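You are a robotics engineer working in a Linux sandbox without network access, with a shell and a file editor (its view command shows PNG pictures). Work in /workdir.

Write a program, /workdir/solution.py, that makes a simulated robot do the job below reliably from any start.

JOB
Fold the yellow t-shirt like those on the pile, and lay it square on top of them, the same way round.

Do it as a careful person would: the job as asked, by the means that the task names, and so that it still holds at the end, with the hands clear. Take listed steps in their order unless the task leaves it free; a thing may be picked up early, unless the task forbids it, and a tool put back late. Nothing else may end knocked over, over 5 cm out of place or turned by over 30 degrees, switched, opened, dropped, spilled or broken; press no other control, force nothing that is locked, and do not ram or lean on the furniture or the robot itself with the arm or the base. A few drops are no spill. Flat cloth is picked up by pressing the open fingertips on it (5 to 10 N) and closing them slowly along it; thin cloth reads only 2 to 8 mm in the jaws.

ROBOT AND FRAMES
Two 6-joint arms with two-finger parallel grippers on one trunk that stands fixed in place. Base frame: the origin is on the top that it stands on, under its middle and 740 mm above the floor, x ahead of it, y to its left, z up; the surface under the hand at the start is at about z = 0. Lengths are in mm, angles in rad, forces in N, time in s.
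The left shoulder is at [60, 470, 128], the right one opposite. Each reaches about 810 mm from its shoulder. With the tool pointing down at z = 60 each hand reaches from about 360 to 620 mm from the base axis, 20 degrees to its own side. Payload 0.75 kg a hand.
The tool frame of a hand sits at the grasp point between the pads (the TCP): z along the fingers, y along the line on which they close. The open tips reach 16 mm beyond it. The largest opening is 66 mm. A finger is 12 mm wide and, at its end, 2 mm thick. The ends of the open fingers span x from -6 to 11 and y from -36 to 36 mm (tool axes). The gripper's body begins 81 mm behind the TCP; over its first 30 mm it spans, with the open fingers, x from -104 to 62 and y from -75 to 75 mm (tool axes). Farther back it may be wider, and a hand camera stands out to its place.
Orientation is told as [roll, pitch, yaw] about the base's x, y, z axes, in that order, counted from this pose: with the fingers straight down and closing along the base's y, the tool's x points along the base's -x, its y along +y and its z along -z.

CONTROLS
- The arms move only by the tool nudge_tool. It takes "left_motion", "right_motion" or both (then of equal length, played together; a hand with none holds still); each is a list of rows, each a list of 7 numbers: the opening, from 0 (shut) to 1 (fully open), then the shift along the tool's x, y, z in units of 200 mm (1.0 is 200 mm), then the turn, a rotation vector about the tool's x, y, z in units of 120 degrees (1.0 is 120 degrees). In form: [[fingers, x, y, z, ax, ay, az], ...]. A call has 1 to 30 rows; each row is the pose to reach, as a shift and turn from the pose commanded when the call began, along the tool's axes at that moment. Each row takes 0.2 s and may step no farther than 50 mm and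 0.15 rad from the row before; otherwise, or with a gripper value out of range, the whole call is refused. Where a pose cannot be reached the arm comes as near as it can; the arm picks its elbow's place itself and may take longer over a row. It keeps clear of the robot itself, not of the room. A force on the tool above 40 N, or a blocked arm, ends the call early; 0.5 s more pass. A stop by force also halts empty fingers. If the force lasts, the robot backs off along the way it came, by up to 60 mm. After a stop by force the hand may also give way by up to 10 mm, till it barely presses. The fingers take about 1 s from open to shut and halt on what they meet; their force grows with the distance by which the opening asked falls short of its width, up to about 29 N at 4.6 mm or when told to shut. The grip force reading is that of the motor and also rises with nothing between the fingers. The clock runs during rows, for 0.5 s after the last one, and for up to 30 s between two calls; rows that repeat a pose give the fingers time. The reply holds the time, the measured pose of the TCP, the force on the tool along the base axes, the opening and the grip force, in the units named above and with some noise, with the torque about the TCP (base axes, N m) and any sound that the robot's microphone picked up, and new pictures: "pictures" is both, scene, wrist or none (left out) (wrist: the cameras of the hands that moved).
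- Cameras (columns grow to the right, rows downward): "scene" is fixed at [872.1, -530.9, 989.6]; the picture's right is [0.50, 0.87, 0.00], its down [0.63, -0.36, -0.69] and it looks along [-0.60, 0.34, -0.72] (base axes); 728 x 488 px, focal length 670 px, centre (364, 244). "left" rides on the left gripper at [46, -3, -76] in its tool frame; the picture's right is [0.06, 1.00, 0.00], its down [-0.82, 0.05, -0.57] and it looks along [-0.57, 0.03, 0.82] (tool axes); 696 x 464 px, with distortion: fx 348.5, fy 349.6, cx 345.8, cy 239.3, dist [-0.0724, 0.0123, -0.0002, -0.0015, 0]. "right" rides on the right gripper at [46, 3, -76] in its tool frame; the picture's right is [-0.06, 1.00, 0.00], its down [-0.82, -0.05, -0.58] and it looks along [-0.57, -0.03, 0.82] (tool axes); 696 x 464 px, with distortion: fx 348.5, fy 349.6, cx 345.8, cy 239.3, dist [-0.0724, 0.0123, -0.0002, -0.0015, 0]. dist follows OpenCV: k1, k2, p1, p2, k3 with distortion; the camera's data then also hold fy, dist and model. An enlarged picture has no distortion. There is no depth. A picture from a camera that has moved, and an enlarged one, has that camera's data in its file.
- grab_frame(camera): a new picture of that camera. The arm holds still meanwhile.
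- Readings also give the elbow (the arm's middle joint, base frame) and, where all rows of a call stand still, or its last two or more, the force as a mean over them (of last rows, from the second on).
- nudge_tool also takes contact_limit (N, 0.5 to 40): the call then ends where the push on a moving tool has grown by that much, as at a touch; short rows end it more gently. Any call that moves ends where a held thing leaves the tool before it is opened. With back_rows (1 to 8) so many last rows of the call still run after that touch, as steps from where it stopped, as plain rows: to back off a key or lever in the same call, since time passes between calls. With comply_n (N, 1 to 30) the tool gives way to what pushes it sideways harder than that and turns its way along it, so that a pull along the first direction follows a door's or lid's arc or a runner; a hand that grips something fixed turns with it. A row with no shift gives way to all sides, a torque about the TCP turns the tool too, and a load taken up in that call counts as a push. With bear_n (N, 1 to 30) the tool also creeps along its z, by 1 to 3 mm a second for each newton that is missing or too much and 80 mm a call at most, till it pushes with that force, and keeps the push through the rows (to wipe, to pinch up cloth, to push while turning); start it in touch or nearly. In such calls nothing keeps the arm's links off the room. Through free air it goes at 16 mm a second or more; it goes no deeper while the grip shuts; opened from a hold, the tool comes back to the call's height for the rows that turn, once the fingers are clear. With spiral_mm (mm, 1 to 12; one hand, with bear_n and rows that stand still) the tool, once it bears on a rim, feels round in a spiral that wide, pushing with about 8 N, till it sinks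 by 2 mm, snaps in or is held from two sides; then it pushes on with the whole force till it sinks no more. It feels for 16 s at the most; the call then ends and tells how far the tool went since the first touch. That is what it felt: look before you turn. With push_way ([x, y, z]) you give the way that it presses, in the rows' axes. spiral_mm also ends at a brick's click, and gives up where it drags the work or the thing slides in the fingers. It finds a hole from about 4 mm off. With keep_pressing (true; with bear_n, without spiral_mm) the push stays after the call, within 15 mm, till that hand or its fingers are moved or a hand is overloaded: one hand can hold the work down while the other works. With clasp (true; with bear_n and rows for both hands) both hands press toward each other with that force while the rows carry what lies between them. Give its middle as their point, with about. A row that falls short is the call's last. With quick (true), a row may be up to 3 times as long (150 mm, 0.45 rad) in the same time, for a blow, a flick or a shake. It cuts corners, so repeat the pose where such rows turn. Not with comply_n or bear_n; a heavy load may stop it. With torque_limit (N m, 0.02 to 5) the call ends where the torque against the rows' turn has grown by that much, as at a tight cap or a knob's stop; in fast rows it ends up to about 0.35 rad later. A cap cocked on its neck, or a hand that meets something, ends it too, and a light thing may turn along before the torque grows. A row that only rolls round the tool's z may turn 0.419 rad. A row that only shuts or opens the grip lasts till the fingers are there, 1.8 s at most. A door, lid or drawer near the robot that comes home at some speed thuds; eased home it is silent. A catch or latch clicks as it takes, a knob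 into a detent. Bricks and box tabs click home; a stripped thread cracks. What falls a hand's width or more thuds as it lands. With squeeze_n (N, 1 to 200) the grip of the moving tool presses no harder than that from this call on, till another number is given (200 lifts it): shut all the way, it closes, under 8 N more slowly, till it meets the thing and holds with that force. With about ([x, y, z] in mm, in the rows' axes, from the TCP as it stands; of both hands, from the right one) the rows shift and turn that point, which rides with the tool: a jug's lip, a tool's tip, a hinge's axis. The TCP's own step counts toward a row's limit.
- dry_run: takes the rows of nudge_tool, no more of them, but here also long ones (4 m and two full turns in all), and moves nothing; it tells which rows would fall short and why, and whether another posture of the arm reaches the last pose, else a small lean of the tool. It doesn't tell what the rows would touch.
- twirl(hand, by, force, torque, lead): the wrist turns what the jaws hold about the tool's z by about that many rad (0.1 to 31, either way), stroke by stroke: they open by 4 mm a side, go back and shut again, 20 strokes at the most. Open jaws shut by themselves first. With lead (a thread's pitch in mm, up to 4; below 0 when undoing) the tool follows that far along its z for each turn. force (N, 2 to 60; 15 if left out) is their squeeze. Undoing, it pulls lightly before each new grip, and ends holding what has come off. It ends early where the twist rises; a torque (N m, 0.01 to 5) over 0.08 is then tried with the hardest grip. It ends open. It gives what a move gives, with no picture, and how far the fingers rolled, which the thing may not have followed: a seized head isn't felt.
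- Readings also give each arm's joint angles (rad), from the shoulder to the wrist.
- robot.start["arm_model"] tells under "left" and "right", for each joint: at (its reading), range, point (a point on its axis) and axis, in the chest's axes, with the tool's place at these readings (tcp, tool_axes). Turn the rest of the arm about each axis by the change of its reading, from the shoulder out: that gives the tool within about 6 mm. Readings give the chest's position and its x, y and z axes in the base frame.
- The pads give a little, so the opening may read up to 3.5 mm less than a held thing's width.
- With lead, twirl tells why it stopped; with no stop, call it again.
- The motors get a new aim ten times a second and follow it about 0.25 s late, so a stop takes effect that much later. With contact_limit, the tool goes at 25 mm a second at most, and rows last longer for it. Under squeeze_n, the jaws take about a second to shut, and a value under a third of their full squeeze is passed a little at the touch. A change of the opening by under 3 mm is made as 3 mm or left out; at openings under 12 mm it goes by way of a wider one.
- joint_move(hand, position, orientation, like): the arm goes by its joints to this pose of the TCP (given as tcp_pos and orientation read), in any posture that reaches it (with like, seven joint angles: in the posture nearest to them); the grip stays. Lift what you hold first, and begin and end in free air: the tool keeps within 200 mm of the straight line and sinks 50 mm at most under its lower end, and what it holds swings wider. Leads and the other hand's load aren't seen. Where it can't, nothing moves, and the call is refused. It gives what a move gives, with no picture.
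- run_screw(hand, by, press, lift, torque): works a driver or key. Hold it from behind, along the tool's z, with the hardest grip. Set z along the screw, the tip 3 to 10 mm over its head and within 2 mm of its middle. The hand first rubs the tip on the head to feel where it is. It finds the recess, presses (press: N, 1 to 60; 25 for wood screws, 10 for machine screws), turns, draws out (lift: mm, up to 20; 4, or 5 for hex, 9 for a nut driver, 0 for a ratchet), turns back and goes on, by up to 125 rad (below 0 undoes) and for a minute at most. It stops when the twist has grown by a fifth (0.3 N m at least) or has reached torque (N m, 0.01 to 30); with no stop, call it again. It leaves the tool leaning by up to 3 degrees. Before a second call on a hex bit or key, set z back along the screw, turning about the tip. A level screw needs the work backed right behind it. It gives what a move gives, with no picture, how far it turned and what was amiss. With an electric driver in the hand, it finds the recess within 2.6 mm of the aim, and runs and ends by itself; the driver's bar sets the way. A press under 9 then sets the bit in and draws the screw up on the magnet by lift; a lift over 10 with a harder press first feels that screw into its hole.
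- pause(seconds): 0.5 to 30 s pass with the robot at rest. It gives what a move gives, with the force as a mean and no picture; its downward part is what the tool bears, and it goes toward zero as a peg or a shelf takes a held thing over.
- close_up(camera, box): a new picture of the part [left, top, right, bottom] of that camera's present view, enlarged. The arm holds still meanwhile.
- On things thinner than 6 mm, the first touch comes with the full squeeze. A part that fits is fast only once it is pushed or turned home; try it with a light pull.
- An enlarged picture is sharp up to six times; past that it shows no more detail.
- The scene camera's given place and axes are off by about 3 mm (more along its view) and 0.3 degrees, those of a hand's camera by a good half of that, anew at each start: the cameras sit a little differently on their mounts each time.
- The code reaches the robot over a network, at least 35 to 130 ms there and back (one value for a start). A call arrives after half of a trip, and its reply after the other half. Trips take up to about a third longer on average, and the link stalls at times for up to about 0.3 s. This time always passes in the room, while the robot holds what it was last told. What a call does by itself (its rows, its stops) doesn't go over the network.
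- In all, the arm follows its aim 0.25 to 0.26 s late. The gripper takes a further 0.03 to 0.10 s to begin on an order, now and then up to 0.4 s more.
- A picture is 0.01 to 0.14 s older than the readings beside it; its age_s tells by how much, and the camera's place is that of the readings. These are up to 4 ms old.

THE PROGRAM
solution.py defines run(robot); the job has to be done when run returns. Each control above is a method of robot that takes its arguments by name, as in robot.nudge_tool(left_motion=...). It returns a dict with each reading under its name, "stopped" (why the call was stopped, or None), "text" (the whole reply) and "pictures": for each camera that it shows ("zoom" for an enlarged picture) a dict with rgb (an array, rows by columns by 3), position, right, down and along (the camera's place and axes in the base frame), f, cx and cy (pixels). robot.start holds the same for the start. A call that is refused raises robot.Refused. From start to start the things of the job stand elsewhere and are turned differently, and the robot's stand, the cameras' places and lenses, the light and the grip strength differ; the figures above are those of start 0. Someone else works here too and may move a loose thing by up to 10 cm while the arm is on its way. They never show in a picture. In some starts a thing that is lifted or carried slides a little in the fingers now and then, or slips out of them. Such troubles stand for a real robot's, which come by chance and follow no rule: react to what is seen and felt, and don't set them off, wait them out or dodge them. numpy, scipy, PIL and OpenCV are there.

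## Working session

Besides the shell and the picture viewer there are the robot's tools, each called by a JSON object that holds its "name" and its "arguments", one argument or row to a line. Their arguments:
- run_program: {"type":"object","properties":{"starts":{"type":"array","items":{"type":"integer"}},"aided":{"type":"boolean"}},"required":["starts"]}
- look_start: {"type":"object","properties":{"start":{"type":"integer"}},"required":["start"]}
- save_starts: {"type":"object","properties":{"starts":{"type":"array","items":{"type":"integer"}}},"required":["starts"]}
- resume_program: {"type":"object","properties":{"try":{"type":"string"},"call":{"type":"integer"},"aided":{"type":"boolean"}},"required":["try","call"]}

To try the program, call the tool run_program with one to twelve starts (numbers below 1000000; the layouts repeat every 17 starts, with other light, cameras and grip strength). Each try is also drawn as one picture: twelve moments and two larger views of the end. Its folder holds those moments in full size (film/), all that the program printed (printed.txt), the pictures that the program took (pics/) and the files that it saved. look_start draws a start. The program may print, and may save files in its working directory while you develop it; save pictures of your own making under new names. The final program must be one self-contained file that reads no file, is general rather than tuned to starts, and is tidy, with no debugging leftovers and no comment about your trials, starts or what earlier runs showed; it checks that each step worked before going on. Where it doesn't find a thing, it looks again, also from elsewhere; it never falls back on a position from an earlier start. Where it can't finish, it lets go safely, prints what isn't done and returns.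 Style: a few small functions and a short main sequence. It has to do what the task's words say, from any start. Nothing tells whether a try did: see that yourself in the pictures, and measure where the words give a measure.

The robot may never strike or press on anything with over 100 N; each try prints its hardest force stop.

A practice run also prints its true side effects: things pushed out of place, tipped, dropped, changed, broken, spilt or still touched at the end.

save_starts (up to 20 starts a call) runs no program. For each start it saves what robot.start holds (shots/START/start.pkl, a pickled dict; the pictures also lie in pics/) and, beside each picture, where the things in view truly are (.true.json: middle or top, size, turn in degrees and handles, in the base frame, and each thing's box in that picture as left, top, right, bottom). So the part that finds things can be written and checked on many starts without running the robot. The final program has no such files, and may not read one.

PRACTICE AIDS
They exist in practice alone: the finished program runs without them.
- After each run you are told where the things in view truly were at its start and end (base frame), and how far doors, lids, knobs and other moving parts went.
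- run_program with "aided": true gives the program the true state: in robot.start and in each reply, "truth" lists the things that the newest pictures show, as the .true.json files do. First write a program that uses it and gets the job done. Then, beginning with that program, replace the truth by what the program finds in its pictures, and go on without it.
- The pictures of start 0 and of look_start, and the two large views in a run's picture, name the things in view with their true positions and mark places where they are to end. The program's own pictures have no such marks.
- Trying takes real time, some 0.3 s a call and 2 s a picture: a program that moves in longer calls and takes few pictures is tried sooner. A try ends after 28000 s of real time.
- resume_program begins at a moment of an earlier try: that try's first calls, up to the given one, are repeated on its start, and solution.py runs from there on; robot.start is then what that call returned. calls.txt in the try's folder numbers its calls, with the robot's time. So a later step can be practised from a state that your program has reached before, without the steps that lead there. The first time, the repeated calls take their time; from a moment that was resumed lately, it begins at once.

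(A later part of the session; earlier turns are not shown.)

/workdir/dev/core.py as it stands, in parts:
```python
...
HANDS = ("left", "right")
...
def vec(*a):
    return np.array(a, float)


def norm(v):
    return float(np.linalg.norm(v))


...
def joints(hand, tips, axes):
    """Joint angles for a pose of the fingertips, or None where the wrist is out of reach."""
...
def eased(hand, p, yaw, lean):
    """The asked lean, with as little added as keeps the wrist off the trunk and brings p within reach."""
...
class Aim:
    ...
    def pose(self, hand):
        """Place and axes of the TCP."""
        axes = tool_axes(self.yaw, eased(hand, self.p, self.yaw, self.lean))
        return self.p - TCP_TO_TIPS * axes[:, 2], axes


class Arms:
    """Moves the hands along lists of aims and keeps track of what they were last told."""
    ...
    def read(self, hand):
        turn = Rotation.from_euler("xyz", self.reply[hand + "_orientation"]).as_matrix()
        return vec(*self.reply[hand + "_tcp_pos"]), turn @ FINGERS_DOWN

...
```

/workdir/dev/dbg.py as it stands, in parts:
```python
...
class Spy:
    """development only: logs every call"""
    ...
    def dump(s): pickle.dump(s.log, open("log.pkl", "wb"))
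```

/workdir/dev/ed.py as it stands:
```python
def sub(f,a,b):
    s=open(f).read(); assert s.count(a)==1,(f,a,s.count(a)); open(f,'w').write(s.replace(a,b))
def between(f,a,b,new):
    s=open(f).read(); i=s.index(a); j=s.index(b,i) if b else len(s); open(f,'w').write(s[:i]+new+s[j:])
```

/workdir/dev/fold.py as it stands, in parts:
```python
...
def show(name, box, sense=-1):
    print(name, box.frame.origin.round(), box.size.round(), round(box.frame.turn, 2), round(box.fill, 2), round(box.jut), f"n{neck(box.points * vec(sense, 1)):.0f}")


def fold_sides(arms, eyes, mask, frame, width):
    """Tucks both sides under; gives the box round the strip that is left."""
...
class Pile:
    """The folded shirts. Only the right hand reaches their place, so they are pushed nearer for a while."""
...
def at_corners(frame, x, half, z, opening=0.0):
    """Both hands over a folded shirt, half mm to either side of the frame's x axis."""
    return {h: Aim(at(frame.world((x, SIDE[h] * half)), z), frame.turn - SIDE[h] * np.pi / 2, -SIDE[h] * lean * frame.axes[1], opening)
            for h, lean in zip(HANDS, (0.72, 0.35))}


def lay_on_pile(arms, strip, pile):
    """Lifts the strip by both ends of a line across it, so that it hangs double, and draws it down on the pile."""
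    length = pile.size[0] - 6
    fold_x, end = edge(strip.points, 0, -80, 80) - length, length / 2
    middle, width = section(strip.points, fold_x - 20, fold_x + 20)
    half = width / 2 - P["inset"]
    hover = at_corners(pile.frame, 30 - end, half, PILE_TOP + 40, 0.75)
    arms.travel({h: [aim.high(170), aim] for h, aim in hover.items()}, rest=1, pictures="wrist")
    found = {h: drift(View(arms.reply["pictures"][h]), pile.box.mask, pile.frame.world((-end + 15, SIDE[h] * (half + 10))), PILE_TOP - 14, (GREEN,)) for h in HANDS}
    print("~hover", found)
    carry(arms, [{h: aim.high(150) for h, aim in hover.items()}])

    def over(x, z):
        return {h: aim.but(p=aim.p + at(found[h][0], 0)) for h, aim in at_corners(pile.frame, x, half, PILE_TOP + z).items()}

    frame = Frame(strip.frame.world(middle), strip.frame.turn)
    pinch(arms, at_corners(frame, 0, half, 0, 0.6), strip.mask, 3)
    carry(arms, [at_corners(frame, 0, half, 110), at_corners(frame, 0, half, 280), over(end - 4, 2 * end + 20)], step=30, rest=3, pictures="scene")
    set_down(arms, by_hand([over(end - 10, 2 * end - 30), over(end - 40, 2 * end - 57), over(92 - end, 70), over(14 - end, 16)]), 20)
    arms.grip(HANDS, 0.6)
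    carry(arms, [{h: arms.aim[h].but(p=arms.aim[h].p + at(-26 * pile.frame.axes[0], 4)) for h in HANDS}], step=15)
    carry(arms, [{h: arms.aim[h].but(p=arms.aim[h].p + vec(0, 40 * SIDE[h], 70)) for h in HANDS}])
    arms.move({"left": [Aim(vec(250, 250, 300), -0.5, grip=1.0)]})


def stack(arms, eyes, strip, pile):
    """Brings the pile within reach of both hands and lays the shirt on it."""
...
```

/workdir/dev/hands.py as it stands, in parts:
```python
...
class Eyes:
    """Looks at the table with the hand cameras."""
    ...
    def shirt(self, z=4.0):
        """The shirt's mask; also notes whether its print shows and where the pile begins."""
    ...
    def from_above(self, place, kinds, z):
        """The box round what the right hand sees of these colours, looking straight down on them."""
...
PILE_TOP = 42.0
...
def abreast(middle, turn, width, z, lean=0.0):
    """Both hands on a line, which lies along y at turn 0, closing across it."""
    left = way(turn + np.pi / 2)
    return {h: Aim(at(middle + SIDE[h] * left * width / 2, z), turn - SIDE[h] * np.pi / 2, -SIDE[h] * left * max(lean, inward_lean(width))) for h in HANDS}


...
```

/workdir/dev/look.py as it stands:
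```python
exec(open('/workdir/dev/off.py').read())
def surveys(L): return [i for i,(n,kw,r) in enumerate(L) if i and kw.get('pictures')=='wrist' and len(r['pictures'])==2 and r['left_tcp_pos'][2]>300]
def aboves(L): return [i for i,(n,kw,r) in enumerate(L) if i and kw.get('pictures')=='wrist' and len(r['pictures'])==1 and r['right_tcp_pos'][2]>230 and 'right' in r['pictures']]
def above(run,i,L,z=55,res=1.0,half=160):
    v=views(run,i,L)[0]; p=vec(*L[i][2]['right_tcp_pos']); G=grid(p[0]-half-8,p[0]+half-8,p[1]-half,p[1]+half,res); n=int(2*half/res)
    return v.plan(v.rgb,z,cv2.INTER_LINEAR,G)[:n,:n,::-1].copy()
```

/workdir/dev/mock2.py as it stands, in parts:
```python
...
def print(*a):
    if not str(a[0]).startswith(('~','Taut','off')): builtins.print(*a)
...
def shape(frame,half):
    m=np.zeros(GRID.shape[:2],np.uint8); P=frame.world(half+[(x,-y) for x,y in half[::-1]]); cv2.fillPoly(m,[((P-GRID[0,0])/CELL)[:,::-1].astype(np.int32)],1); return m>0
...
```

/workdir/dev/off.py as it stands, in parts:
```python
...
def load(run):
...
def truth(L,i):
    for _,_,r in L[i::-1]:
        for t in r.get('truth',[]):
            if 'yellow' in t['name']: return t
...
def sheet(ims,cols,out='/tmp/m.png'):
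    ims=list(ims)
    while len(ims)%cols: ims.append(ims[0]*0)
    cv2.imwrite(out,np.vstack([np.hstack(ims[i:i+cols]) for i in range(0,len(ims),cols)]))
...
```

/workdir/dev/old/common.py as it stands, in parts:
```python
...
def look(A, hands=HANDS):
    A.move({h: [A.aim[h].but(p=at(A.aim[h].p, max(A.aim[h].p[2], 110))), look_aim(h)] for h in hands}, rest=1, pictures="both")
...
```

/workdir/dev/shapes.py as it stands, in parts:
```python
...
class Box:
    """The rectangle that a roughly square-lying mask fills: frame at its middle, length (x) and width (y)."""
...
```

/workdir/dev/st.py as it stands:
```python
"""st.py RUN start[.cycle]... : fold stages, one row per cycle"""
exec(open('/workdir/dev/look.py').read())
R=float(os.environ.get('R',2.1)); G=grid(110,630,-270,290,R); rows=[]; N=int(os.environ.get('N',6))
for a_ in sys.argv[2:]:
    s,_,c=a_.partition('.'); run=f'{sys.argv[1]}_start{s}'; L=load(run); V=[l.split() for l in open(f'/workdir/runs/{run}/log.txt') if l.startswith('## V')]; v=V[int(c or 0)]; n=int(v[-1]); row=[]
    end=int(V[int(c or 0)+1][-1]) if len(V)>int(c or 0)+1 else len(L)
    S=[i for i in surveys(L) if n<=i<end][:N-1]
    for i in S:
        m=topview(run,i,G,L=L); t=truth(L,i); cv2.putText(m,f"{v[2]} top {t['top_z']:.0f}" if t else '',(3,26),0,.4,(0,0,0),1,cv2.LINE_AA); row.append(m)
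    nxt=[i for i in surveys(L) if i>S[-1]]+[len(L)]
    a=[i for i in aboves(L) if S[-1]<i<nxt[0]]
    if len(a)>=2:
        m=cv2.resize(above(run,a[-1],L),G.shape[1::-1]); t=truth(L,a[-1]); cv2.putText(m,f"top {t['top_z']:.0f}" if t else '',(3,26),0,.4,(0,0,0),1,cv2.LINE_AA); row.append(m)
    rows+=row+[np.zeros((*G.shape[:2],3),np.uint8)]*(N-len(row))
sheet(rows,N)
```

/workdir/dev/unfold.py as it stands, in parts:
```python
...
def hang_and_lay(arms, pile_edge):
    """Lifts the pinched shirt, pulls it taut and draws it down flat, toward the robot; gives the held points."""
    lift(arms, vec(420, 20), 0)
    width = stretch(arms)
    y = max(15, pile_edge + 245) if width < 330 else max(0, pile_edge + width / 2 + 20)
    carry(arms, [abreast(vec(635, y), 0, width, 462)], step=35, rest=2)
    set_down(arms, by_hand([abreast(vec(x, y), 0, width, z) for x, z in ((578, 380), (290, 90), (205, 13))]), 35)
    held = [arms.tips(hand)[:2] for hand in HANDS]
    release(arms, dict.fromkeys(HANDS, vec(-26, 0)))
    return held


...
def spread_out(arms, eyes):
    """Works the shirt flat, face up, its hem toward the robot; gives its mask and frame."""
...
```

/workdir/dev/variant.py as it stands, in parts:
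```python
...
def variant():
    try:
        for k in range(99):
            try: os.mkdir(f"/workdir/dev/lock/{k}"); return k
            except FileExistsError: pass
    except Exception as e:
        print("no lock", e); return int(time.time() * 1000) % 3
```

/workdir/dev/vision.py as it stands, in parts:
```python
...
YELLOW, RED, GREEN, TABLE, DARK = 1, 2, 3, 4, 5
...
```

```bash
cd /workdir/dev; python3 - <<'EOF'
for _f in ('core','vision','shapes','hands'): exec(open(f'/workdir/dev/{_f}.py').read())
np.set_printoptions(precision=2,suppress=True)
for w,y in ((300,15),(300,65),(200,65),(480,50)):
  for x,z in ((420,480),(550,468),(635,462),(578,380),(430,230)):
    a=abreast(vec(x,y),0,w,z); o=[]
    for h in HANDS:
        p,ax=a[h].pose(h); o.append((round(norm(eased(h,a[h].p,a[h].yaw,a[h].lean)),2),joints(h,a[h].p,ax)))
    print(w,y,x,z,*o)
EOF
```

```text
300 15 420 480 (0.86, array([-0.7 ,  0.08,  0.77,  0.  ,  1.43,  0.87])) (0.91, array([ 0.75,  0.1 ,  0.77,  0.  ,  1.35, -0.82]))
300 15 550 468 (1.11, array([-0.56,  0.24,  0.77, -0.  ,  1.02,  1.01])) (1.16, array([ 0.6 ,  0.27,  0.77, -0.  ,  0.94, -0.97]))
300 15 635 462 (1.36, array([-0.49,  0.38,  0.78, -0.  ,  0.63,  1.08])) (1.43, array([ 0.53,  0.41,  0.77,  0.  ,  0.54, -1.04]))
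300 15 578 380 (0.89, array([-0.53,  0.36,  0.77, -0.  ,  1.12,  1.04])) (0.95, array([ 0.57,  0.38,  0.78, -0.  ,  1.04, -1.  ]))
300 15 430 230 (0.0, array([-0.69,  0.47,  0.83,  0.  ,  1.83,  0.88])) (0.06, array([ 0.74,  0.51,  0.77,  0.  ,  1.8 , -0.84]))
300 65 420 480 (0.79, array([-0.62,  0.04,  0.77, -0.  ,  1.54,  0.95])) (1.01, array([ 0.82,  0.15,  0.77, -0.  ,  1.21, -0.75]))
300 65 550 468 (1.03, array([-0.48,  0.2 ,  0.77, -0.  ,  1.13,  1.09])) (1.27, array([ 0.67,  0.32,  0.78,  0.  ,  0.78, -0.9 ]))
300 65 635 462 (1.27, array([-0.42,  0.33,  0.77,  0.  ,  0.77,  1.15])) (1.58, array([ 0.59,  0.48,  0.77, -0.  ,  0.32, -0.98]))
300 65 578 380 (0.81, array([-0.46,  0.33,  0.78, -0.  ,  1.23,  1.11])) (1.06, array([ 0.64,  0.42,  0.77, -0.  ,  0.89, -0.93]))
300 65 430 230 (0.0, array([-0.6 ,  0.33,  1.06,  0.  ,  1.75,  0.97])) (0.21, array([ 0.81,  0.52,  0.77, -0.  ,  1.64, -0.77]))
200 65 420 480 (0.88, array([-0.59,  0.09,  0.77, -0.26,  1.44,  0.9 ])) (1.12, array([ 0.81,  0.22,  0.77,  0.22,  1.05, -0.76]))
200 65 550 468 (1.13, array([-0.46,  0.25,  0.78, -0.3 ,  1.03,  1.11])) (1.41, array([ 0.66,  0.39,  0.77,  0.35,  0.6 , -1.04]))
200 65 635 462 (1.38, array([-0.41,  0.39,  0.77, -0.39,  0.65,  1.29])) (1.91, array([0.61, 0.62, 0.77, 2.46, 0.22, 3.04]))
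200 65 578 380 (0.92, array([-0.44,  0.37,  0.78, -0.29,  1.12,  1.13])) (1.2, array([ 0.63,  0.49,  0.77,  0.33,  0.71, -1.05]))
200 65 430 230 (0.25, array([-0.6 ,  0.32,  1.1 , -0.21,  1.58,  0.96])) (0.39, array([ 0.8 ,  0.54,  0.77,  0.18,  1.48, -0.76]))
480 50 420 480 (0.7, array([-0.46, -0.01,  0.77, -0.  ,  1.68,  1.11])) (0.82, array([ 0.66,  0.06,  0.77, -0.  ,  1.49, -0.91]))
480 50 550 468 (0.95, array([-0.35,  0.16,  0.77,  0.  ,  1.26,  1.22])) (1.07, array([ 0.52,  0.22,  0.77, -0.  ,  1.08, -1.05]))
480 50 635 462 (1.17, array([-0.3 ,  0.29,  0.77, -0.  ,  0.91,  1.27])) (1.31, array([ 0.45,  0.35,  0.77, -0.  ,  0.71, -1.12]))
480 50 578 380 (0.72, array([-0.33,  0.29,  0.77,  0.  ,  1.36,  1.24])) (0.85, array([ 0.5 ,  0.34,  0.77, -0.  ,  1.18, -1.08]))
480 50 430 230 (0.0, array([-0.45,  0.18,  1.27,  0.  ,  1.68,  1.12])) (0.0, array([ 0.65,  0.4 ,  0.96,  0.  ,  1.79, -0.92]))
```

```bash
cd /workdir/dev; cat f4.py; cat > /tmp/e.py <<'EOF'
from ed import *
sub('unfold.py',"abreast(vec(635, y), 0, width, 462)","abreast(vec(635 if width > 260 else 595, y), 0, width, 462)")
EOF
PYTHONPATH=. python3 /tmp/e.py
```

```text
def run(robot):
    S = Spy(robot); arms = Arms(S)
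    try:
        eyes = Eyes.__new__(Eyes); eyes.arms = arms; eyes.seams = vec(65, 175)
        mask = eyes.shirt(); frame = Spread(mask).frame; print("V None @", S.n)
        for hand in HANDS[::-1]:
            fold_side(arms, mask, frame, hand, 92)
            mask = eyes.shirt(8)
    except Hitch as h: print("END", h)
    finally: S.dump()
```

```bash
cd /workdir/dev; cat > f6.py <<'EOF'
ROUNDS = 4
P = dict(wipe=12, hemyaw=1.3, inset=14)
def run(robot):
    S = Spy(robot); arms = Arms(S)
    try:
        eyes = Eyes.__new__(Eyes); eyes.arms = arms; eyes.seams = vec(65, 175)
        mask, frame = spread_out(arms, eyes); print("V 0 @", S.n)
        pile = Pile(arms, eyes)
        stack(arms, eyes, fold_sides(arms, eyes, mask, frame, pile.size[1] - 4), pile)
    except Hitch as h: print("END", h)
    finally: S.dump()
EOF
./b.sh core.py vision.py shapes.py hands.py unfold.py fold.py dbg.py f6.py
```

```text
built
```

{"name": "resume_program", "arguments": {
  "try": "024_start9",
  "call": 31,
  "aided": true
}}

```text
start 9: the program ran to its end; ended at 218 s after 49 calls; force stops 0; side effects: tee pile was pushed out of place; picture: runs/036_start9/film.png
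truly, at the start (base frame, mm): yellow t-shirt middle [260.0, 65.0, 22.0], its own corners (two of the hem, then the upper outer ends) [[217.0, 30.0, 3.0], [263.0, 72.0, 2.0], [308.0, 14.0, 1.0], [189.0, 166.0, 2.0]], the middle of its top edge [296.0, 111.0, 2.0], 22% lying open; folded green t-shirt middle [321.0, -335.0, 31.0], turned -89.0 degrees; folded white t-shirt middle [320.0, -343.0, 10.0], turned -91.0 degrees
truly, at the end (base frame, mm): yellow t-shirt middle [312.0, -248.0, 56.0], its own corners (two of the hem, then the upper outer ends) [[369.0, -158.0, 48.0], [368.0, -344.0, 53.0], [366.0, -249.0, 59.0], [376.0, -166.0, 54.0]], the middle of its top edge [424.0, -237.0, 43.0], 33% lying open; folded green t-shirt middle [322.0, -259.0, 31.0], turned -83.0 degrees; folded white t-shirt middle [324.0, -262.0, 10.0], turned -86.0 degrees
```

```bash
cd /workdir/dev; python3 sum.py 036; rm -f /tmp/m.png; sed -i 's/G=grid(110,630,-270,290,R)/G=grid(140,660,-270,290,R)/' st.py; N=4 R=1.3 python3 st.py 036 9
```

```text
9: |h09T312 |0.6p V 0@13 strip[415 198] 0.02 0.99 18 n21 top[225 217] 0.16 0.95 11 n-9 off [0 7] 0.02
```

View /tmp/m.png

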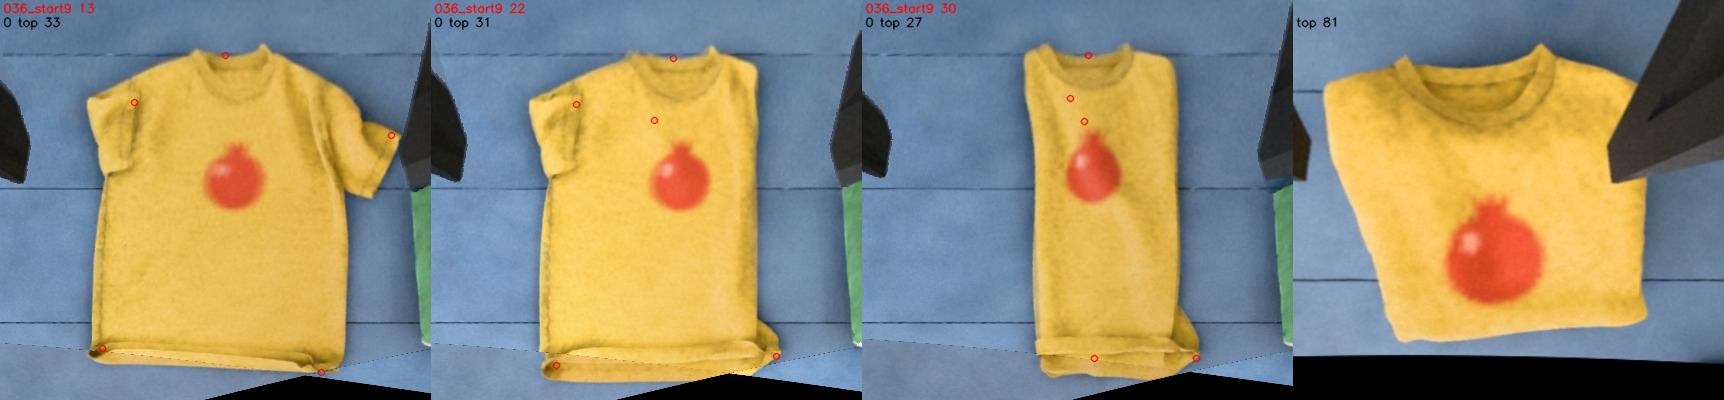

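```bash
cd /workdir/dev; sed -n 1,200p /workdir/runs/036_start9/log.txt | grep -v "^      Y" | cut -c1-150 | sed -n 8,75p; ls /workdir/runs/036_start9/pics /workdir/runs/036_start9/film | tr '\n' ' '; tail -3 /workdir/runs/036_start9/calls.txt
```

```text
3 nudge t=100.3 w=9 | l4 [586, 198, 19] F[8, -5, 12] g33.3/1 | r4 [586, -94, 19] F[-8, -4, 10] g33.3/1
4 nudge t=101.9 w=14 | l2 [585, 195, 18] F[-9, 5, 6] g1.8/33 | r2 [586, -90, 19] F[-9, -3, 9] g2.4/33
5 nudge t=105.3 w=24 | l13 [412, 171, 485] F[1, 0, -3] g1.8/33 | r13 [421, -127, 481] F[4, 4, 4] g2.4/33
6 nudge t=107.3 w=29 | l7 [410, 186, 488] F[6, -7, 9] g1.8/33 | r7 [413, -137, 479] F[7, 8, 8] g2.4/33 bear_n=3.5
7 nudge t=109.4 w=35 | l7 [408, 190, 487] F[7, -7, 8] g1.8/33 | r7 [410, -140, 477] F[6, 8, 7] g2.4/33 bear_n=3.5
## Taut at 312 mm
8 nudge t=111.9 w=43 | l9 [619, 176, 469] F[-9, 4, -8] g1.8/33 | r9 [619, -150, 467] F[-7, -3, -5] g2.4/33
9 nudge t=116.4 w=59 | l19 [209, 168, 48] F[4, -7, 0] g1.8/32 | r19 [206, -143, 48] F[3, 8, -2] g2.4/33
10 nudge t=117.2 w=62 | l1 [207, 166, 36] F[1, -2, 3] g1.8/33 | r1 [206, -136, 37] F[0, 2, 2] g2.4/34
## ~down {'left': [2.0, -2.0, 7.0], 'right': [2.0, 1.0, 8.0]}
11 nudge t=118.5 w=66 | l2 [206, 167, 34] F[1, -2, 2] g19.8/0 | r2 [207, -136, 36] F[1, 0, 3] g20.4/0
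12 nudge t=120.6 w=72 | l7 [162, 173, 91] F[0, 0, -4] g53.4/0 | r7 [162, -140, 93] F[1, 1, -3] g52.8/0
13 nudge t=124.1 w=76 | l12 [228, 207, 409] F[-2, 0, -6] g63.9/0 | r12 [232, -204, 410] F[-1, 0, -4] g66.0/0 pictures=wrist
## bare 0.000 collar 12 stray 0.00 short 10 print True
## V 0 @ 13
14 nudge t=126.3 w=78 | r6 [343, -337, 312] F[-2, 0, 0] g66.0/0 pictures=wrist
## ~pile [ 321. -333.] [200. 179.] 0.0 1.0 9 n9
15 nudge t=130.6 w=83 | l13 [192, -77, 57] F[0, -2, 3] g34.2/0 | r13 [548, -106, 50] F[-6, -6, 0] g28.8/0 pictures=wrist
## ~drift right [ 2. -2.] 0.97
## ~drift left [8. 2.] 0.98
16 nudge t=132.2 w=87 | l4 [194, -83, 18] F[-2, 4, 12] g33.9/0 | r4 [552, -102, 20] F[5, 5, 14] g28.8/1
17 nudge t=138.1 w=119 | l2 [203, -83, 18] F[2, 0, 11] g2.7/33 | r2 [554, -105, 20] F[5, 4, 12] g3.3/15
18 nudge t=142.6 w=142 | l19 [199, -96, 37] F[-1, 8, 0] g2.7/33 | r19 [556, -118, 41] F[6, 5, 0] g2.7/12
19 nudge t=143.6 w=148 | l1 [200, -98, 28] F[-2, 8, 1] g2.4/33 | r1 [555, -119, 28] F[7, 5, 2] g2.7/13
## ~down {'right': [-2.0, 1.0, -2.0], 'left': [0.0, 0.0, -0.0]}
20 nudge t=145.3 w=156 | l2 [199, -99, 28] F[1, -3, 0] g19.5/0 | r2 [555, -119, 26] F[7, 5, 1] g19.5/0
21 nudge t=147.1 w=165 | l6 [196, -127, 79] F[0, -1, -4] g52.2/0 | r6 [553, -149, 86] F[0, 0, -3] g52.5/0
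22 nudge t=150.7 w=170 | l13 [226, 200, 415] F[3, -4, 5] g66.0/0 | r13 [235, -206, 417] F[1, 0, -2] g64.5/0 pictures=wrist
23 nudge t=154.8 w=176 | l14 [544, 54, 54] F[-11, 11, -1] g30.9/0 | r14 [178, 20, 61] F[0, 0, 3] g33.9/0 pictures=wrist
## ~drift left [4. 0.] 0.92
## ~drift right [0. 2.] 0.98
24 nudge t=157.1 w=184 | l4 [551, 55, 17] F[-4, 4, 8] g28.2/0 | r4 [180, 28, 21] F[0, -2, 17] g33.6/0
25 nudge t=158.6 w=192 | l2 [554, 58, 17] F[-1, 0, 9] g3.0/33 | r2 [186, 28, 21] F[2, 0, 15] g2.1/33
26 nudge t=163.3 w=212 | l19 [555, 67, 42] F[-11, 10, -1] g2.7/33 | r19 [182, 30, 38] F[-2, -7, 0] g2.1/33
27 nudge t=164.2 w=216 | l1 [556, 66, 29] F[-9, 8, 1] g2.7/33 | r1 [183, 37, 28] F[-2, -6, 2] g2.1/33
## ~down {'left': [-0.0, -0.0, 0.0], 'right': [1.0, 1.0, -0.0]}
28 nudge t=165.9 w=222 | l2 [557, 66, 29] F[-6, 7, 0] g19.8/0 | r2 [182, 38, 29] F[-1, 0, 0] g20.1/0
29 nudge t=167.8 w=227 | l6 [552, 94, 78] F[1, -1, -3] g52.5/0 | r6 [178, 67, 83] F[0, 2, -4] g52.8/0
30 nudge t=171.3 w=230 | l13 [232, 208, 412] F[4, -4, 7] g64.5/0 | r13 [228, -200, 413] F[1, 2, 1] g66.0/0 pictures=wrist
## strip [378. -28.] [415. 198.] 0.02 0.99 18 n21
31 nudge t=173.6 w=233 | r6 [324, -333, 312] F[1, 1, 2] g66.0/0 pictures=wrist
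## ~pile [ 315. -334.] [212. 178.] 0.05 0.99 8 n-3
32 nudge t=177.6 w=235 | r16 [322, -463, 46] F[0, -1, 2] g66.0/0
33 nudge t=178.5 w=235 | r1 [323, -463, 30] F[0, -1, 4] g66.0/0
34 nudge t=180.5 w=237 | r7 [321, -364, 30] F[0, -4, 6] g66.0/0
35 nudge t=181.4 w=238 | r1 [319, -386, 30] F[1, 0, -3] g66.0/0
36 nudge t=185.4 w=242 | r16 [322, -263, 303] F[-4, -1, -4] g66.0/0 pictures=wrist
## ~pile [ 316. -258.] [212. 178.] 0.14 0.99 7 n0
37 nudge t=189.9 w=246 | l17 [233, -178, 105] F[1, -2, 2] g50.7/0 | r17 [255, -351, 100] F[0, -1, 3] g50.1/0 pictures=wrist
## ~hover {'left': (array([8., 4.]), np.float64(0.9836026732820259)), 'right': (array([-2., -2.]), np.float64(0.9927185894868406))}
38 nudge t=191.2 w=247 | l2 [232, -177, 142] F[1, -1, -3] g50.7/0 | r2 [252, -351, 159] F[1, 0, -3] g50.1/0
39 nudge t=193.8 w=250 | l9 [372, 58, 63] F[1, 0, 3] g39.9/0 | r9 [376, -116, 58] F[0, 0, 3] g40.2/0 pictures=wrist
## ~drift left [ 2. -4.] 1.00
## ~drift right [0. 0.] 1.00
40 nudge t=196.1 w=257 | l4 [380, 53, 25] F[-1, 0, 15] g39.6/0 | r4 [380, -108, 21] F[-3, -3, 14] g39.9/1
41 nudge t=198.4 w=268 | l2 [378, 51, 25] F[1, 0, 16] g3.9/33 | r2 [380, -107, 20] F[1, -1, 14] g3.9/33
42 nudge t=203.1 w=289 | l20 [402, -144, 270] F[-5, 4, -1] g3.6/33 | r20 [426, -328, 273] F[4, 2, 1] g3.9/33 pictures=scene
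43 nudge t=206.8 w=306 | l15 [228, -174, 69] F[5, -13, 0] g3.9/34 | r15 [238, -357, 86] F[5, 1, 0] g3.9/33
44 nudge t=207.7 w=311 | l1 [224, -174, 70] F[-1, 2, -3] g3.9/33 | r1 [236, -357, 76] F[1, 0, 4] g3.9/33
## ~down {'left': [2.0, 3.0, -0.0], 'right': [-0.0, 1.0, 3.0]}
45 nudge t=209.1 w=318 | l2 [219, -176, 70] F[-1, 3, -3] g39.9/0 | r2 [237, -356, 75] F[1, 0, 4] g39.9/0
46 nudge t=210.2 w=323 | l2 [197, -178, 74] F[-2, 5, -2] g39.9/0 | r2 [212, -360, 78] F[4, 1, 0] g39.9/0
47 nudge t=211.2 w=328 | l2 [196, -142, 146] F[3, -10, 0] g39.9/0 | r2 [206, -400, 143] F[1, 0, -2] g39.9/0
48 nudge t=213.9 w=330 | l10 [246, 251, 317] F[0, 0, -4] g63.6/0
49 nudge t=217.6 w=334 | r15 [322, -264, 306] F[-5, -2, -4] g64.2/0 pictures=wrist
## top [ 315. -251.] [225. 217.] 0.16 0.95 11 n-9
## off [0. 7.] 0.02
/workdir/runs/036_start9/film: 00_89s.png 01_94s.png 02_107s.png 03_116s.png 04_124s.png 05_143s.png 06_151s.png 07_174s.png 08_185s.png 09_196s.png 10_214s.png 11_218s.png  /workdir/runs/036_start9/pics: 046_left.json 046_left.png 046_right.json 046_right.png 047_left.json 047_left.png 047_right.json 047_right.png 049_left.json 049_left.png 049_right.json 049_right.png 063_left.json 063_left.png 063_right.json 063_right.png 065_right.json 065_right.png 066_left.json 066_left.png 066_right.json 066_right.png 075_left.json 075_left.png 075_right.json 075_right.png 077_left.json 077_left.png 077_right.json 077_right.png 085_left.json 085_left.png 085_right.json 085_right.png 086_right.json 086_right.png 092_right.json 092_right.png 094_left.json 094_left.png 094_right.json 094_right.png 096_left.json 096_left.png 096_right.json 096_right.png 100_scene.json 100_scene.png 108_right.json 108_right.png 78 211.2 s nudge_tool
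79 213.9 s nudge_tool
80 217.6 s nudge_tool
```

View /workdir/runs/036_start9/film.png

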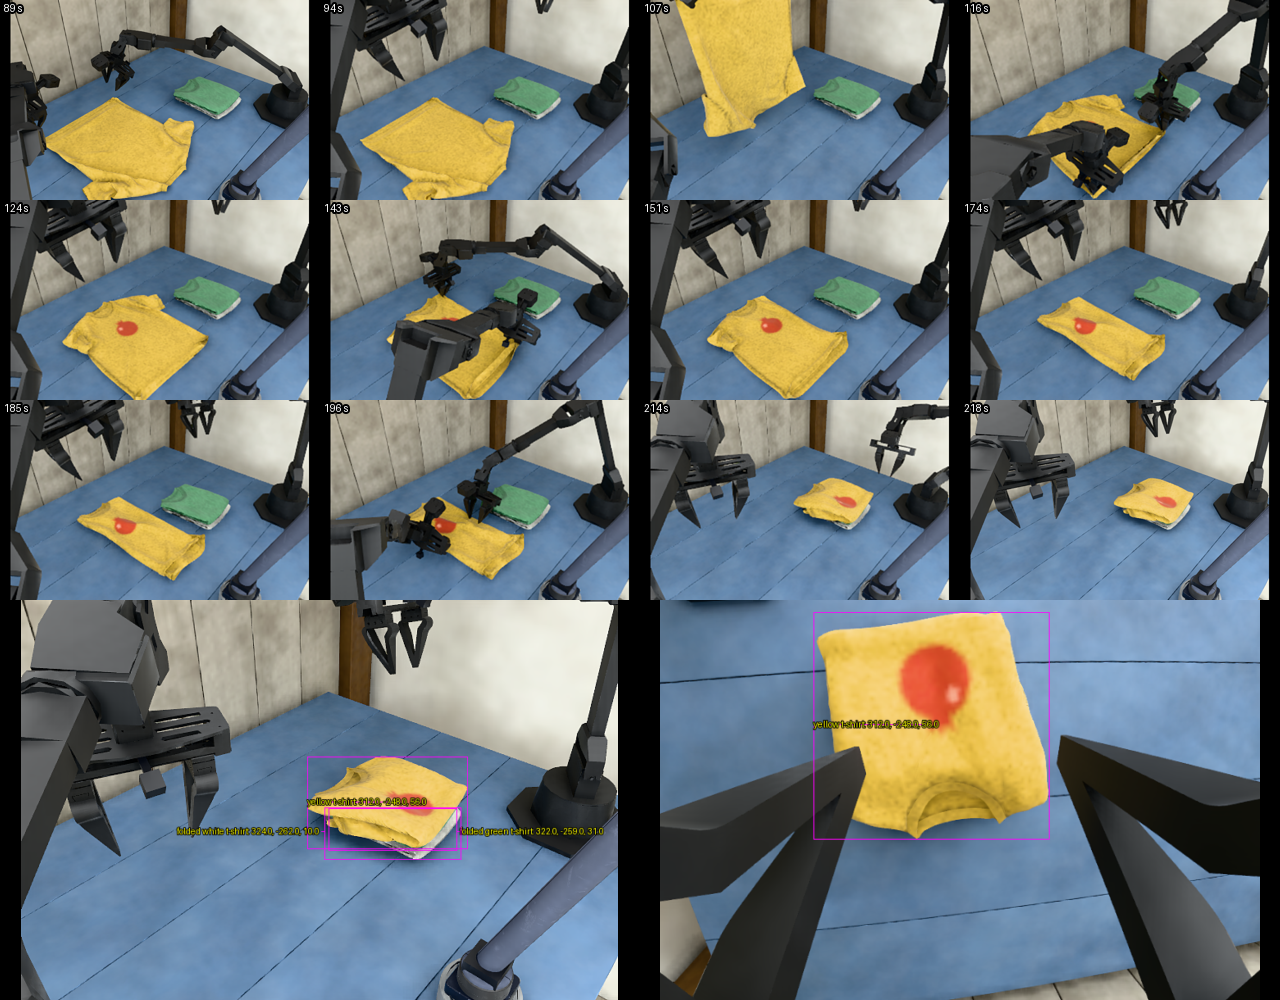

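```bash
cd /workdir/dev; rm -f /tmp/m.png; python3 - <<'EOF'
import cv2,numpy as np
d='/workdir/runs/036_start9/'
a=cv2.imread(d+'pics/100_scene.png'); print(a.shape)
ims=[cv2.resize(a[60:330,130:480],None,fx=2,fy=2,interpolation=cv2.INTER_CUBIC)]
b=cv2.imread(d+'film/11_218s.png'); print(b.shape)
h,w=b.shape[:2]; ims.append(cv2.resize(b[int(.3*h):int(.72*h),int(.42*w):int(.8*w)],(700,540),interpolation=cv2.INTER_CUBIC))
c=[cv2.resize(cv2.imread(d+f'pics/{n}.png'),(467,311)) for n in ('066_left','077_right','096_right')]
cv2.imwrite('/tmp/m.png',np.vstack([np.hstack(ims),np.hstack(c)[:,:1400]]))
EOF
```

```text
(488, 728, 3)
(400, 640, 3)
```

View /tmp/m.png

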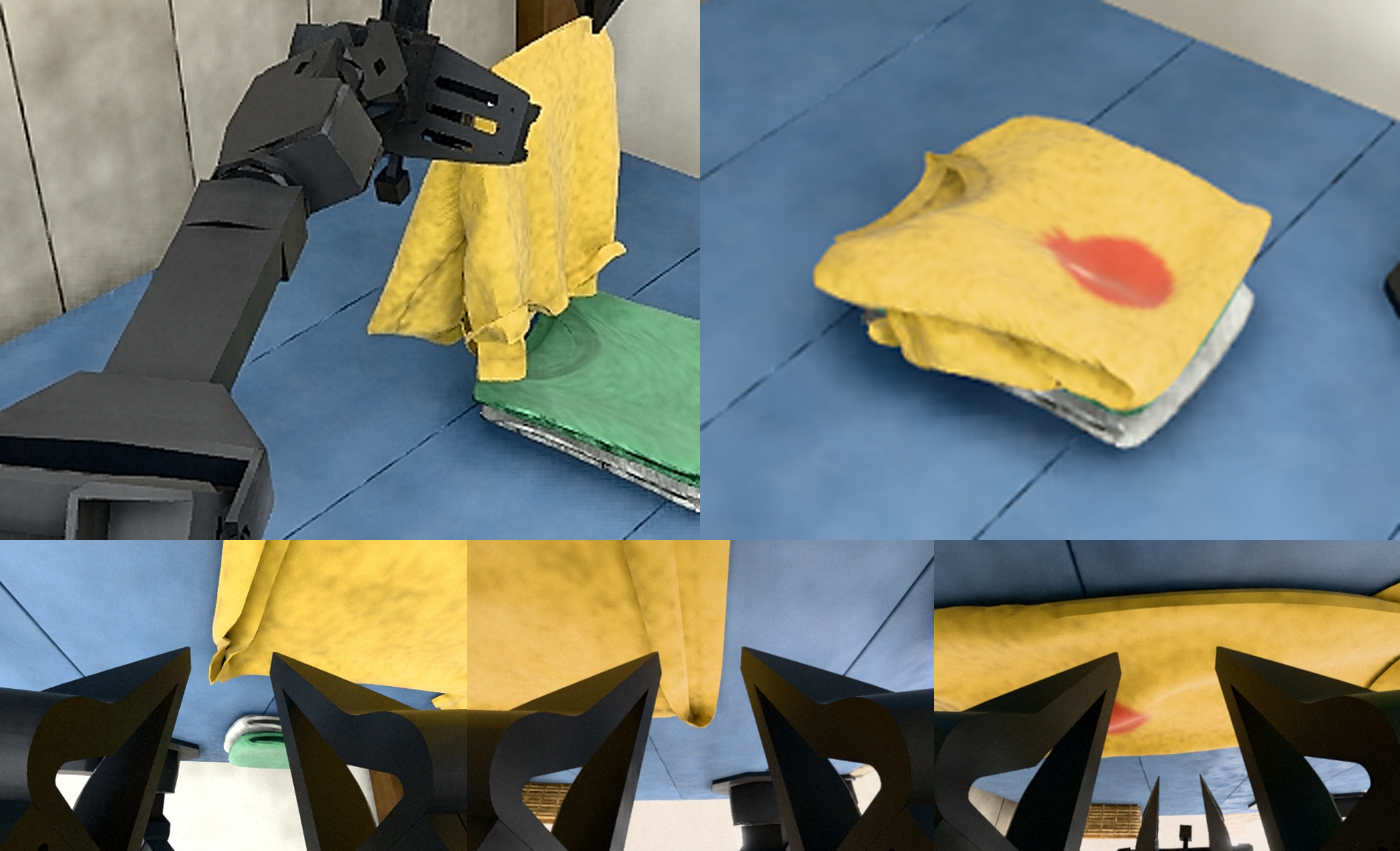

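```bash
cd /workdir/dev; cat > /tmp/e.py <<'EOF'
from ed import *
sub('fold.py',"at_corners(frame, 0, half, 0, 0.6)","at_corners(frame, 0, half, 0, P['open'])")
sub('fold.py',"zip(HANDS, (0.72, 0.35))","zip(HANDS, (0.75, 0.42))")
sub('fold.py',"SIDE[h] * (half + 10))","SIDE[h] * 85)")
sub('fold.py',"hover = at_corners(pile.frame, 30 - end, half,","hover = at_corners(pile.frame, 30 - end, 75,")
EOF
PYTHONPATH=. python3 /tmp/e.py
sed -i 's/^P=dict.*/P=dict(wipe=12,hemyaw=1.3,inset=36,open=.9)/' mock2.py; python3 mock2.py p
cat > f7.py <<'EOF'
VAR = [dict(inset=36, open=0.9), dict(inset=25, open=0.9)]
def run(robot):
    global P
    S = Spy(robot); arms = Arms(S); P = VAR[variant() % len(VAR)]
    try:
        eyes = Eyes.__new__(Eyes); eyes.arms = arms; eyes.seams = vec(65, 175)
        strip = Box(eyes.shirt(10)); print("V 0 @", S.n); print(P)
        pile = Pile(arms, eyes); lay_on_pile(arms, strip, pile)
        top = eyes.from_above(pile.frame.origin, (YELLOW, RED), PILE_TOP + 20); show("top", top, 1)
    except Hitch as h: print("END", h)
    finally: S.dump()
EOF
rm -rf lock; mkdir lock; ./b.sh core.py vision.py shapes.py hands.py unfold.py fold.py dbg.py variant.py f7.py
python3 -c "
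import pickle; d=pickle.load(open('/workdir/shots/0/start.pkl','rb')); print([j['range'] for j in d['arm_model']['right']['joints']] if 'joints' in d['arm_model']['right'] else d['arm_model']['right'])"
```

```text
-- pile (321, -485)
-- pile (371, -485)
-- pile (371, -335)
-- pile (321, -285)
built
{'at': [0.17942, -0.07732, 0.0, 1.55456, 0.00035, 1.67918, 0.1768], 'range': [[-3.05433, 3.05433], [-1.81514, 1.22173], [0.0, 0.0], [0.03491, 3.10669], [-3.05433, 3.05433], [-1.8326, 2.19911], [-3.05433, 3.05433]], 'point': [[60.0, -470.0, -48.0], [60.0, -470.0, 0.0], [60.0, -470.0, 0.0], [95.6, -463.5, 303.7], [291.5, -428.0, 322.5], [389.5, -410.2, 331.8], [388.0, -410.5, 227.1]], 'axis': [[0.0, 0.0, 1.0], [-0.1785, 0.9839, 0.0], [0.0, 0.0, 0.0], [-0.1785, 0.9839, 0.0], [0.9796, 0.1777, 0.0936], [-0.1786, 0.9839, 0.0004], [-0.0144, -0.0022, -0.9999]], 'slides': [False, False, False, False, False, False, False], 'tcp': [386.7, -410.7, 132.1], 'tool_axes': [[-0.9999, -0.002, 0.0136], [-0.002, 1.0, -0.0022], [-0.0136, -0.0022, -0.9999]]}
```

{"name": "resume_program", "arguments": {
  "try": "036_start9",
  "call": 67,
  "aided": true
}}

```text
start 9: the program ran to its end; ended at 226 s after 15 calls; force stops 0; side effects: tee pile was pushed out of place; picture: runs/037_start9/film.png
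truly, at the start (base frame, mm): yellow t-shirt middle [260.0, 65.0, 22.0], its own corners (two of the hem, then the upper outer ends) [[217.0, 30.0, 3.0], [263.0, 72.0, 2.0], [308.0, 14.0, 1.0], [189.0, 166.0, 2.0]], the middle of its top edge [296.0, 111.0, 2.0], 22% lying open; folded green t-shirt middle [321.0, -335.0, 31.0], turned -89.0 degrees; folded white t-shirt middle [320.0, -343.0, 10.0], turned -91.0 degrees
truly, at the end (base frame, mm): yellow t-shirt middle [296.0, -258.0, 56.0], its own corners (two of the hem, then the upper outer ends) [[343.0, -214.0, 58.0], [331.0, -329.0, 47.0], [347.0, -270.0, 50.0], [343.0, -258.0, 43.0]], the middle of its top edge [418.0, -232.0, 43.0], 32% lying open; folded green t-shirt middle [322.0, -259.0, 31.0], turned -83.0 degrees; folded white t-shirt middle [324.0, -262.0, 10.0], turned -86.0 degrees
```

{"name": "resume_program", "arguments": {
  "try": "036_start9",
  "call": 67,
  "aided": true
}}

```text
start 9: the program ran to its end; ended at 226 s after 15 calls; force stops 0; side effects: tee pile was pushed out of place; picture: runs/038_start9/film.png
truly, at the start (base frame, mm): yellow t-shirt middle [260.0, 65.0, 22.0], its own corners (two of the hem, then the upper outer ends) [[217.0, 30.0, 3.0], [263.0, 72.0, 2.0], [308.0, 14.0, 1.0], [189.0, 166.0, 2.0]], the middle of its top edge [296.0, 111.0, 2.0], 22% lying open; folded green t-shirt middle [321.0, -335.0, 31.0], turned -89.0 degrees; folded white t-shirt middle [320.0, -343.0, 10.0], turned -91.0 degrees
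truly, at the end (base frame, mm): yellow t-shirt middle [299.0, -255.0, 55.0], its own corners (two of the hem, then the upper outer ends) [[348.0, -206.0, 52.0], [371.0, -318.0, 48.0], [359.0, -250.0, 54.0], [376.0, -205.0, 43.0]], the middle of its top edge [419.0, -235.0, 43.0], 32% lying open; folded green t-shirt middle [322.0, -259.0, 31.0], turned -83.0 degrees; folded white t-shirt middle [324.0, -262.0, 10.0], turned -86.0 degrees
```

```bash
cd /workdir/dev; cat > tops.py <<'EOF'
"""tops.py run... : hang picture, top view, film end"""
exec(open('/workdir/dev/look.py').read())
ims=[]
for run in sys.argv[1:]:
    L=load(run); a=aboves(L); h=[i for i,(n,kw,r) in enumerate(L) if i and kw.get('pictures')=='scene']
    p=cv2.imread(L[h[-1]][2]['pictures']['scene']['file']); ims.append(cv2.resize(p[60:330,150:420],(340,340),interpolation=cv2.INTER_CUBIC))
    m=cv2.resize(above(run,a[-1],L,z=65),(340,340)); cv2.putText(m,f"{run} top {truth(L,a[-1])['top_z']:.0f}",(3,14),0,.5,(0,0,0),1,cv2.LINE_AA); ims.append(m)
    b=cv2.imread(sorted(glob.glob(f'/workdir/runs/{run}/film/*'))[-1]); ims.append(cv2.resize(b[110:300,290:480],(340,340),interpolation=cv2.INTER_CUBIC))
    print(run,[l.strip() for l in open(f'/workdir/runs/{run}/log.txt') if l.startswith(('## top','## {','## END'))])
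sheet(ims,3)
EOF
rm -f /tmp/m.png; python3 tops.py 037_start9 038_start9; grep -h "g[0-9]\.[0-9]/33" /workdir/runs/03[78]_start9/log.txt | cut -c1-130
```

```text
037_start9 ["## {'inset': 36, 'open': 0.9}", '## top [ 306. -257.] [223. 192.] 0.14 0.97 13 n3']
038_start9 ["## {'inset': 25, 'open': 0.9}", '## top [ 307. -257.] [223. 195.] 0.14 0.97 12 n-6']
8 nudge t=210.4 w=80 | l21 [404, -172, 272] F[-5, 7, -1] g5.4/33 | r21 [428, -308, 282] F[2, 2, 0] g6.6/18 pictures=scene
10 nudge t=215.0 w=107 | l1 [216, -199, 71] F[3, -6, 1] g5.4/33 | r1 [232, -337, 76] F[0, 1, 4] g6.3/18
```

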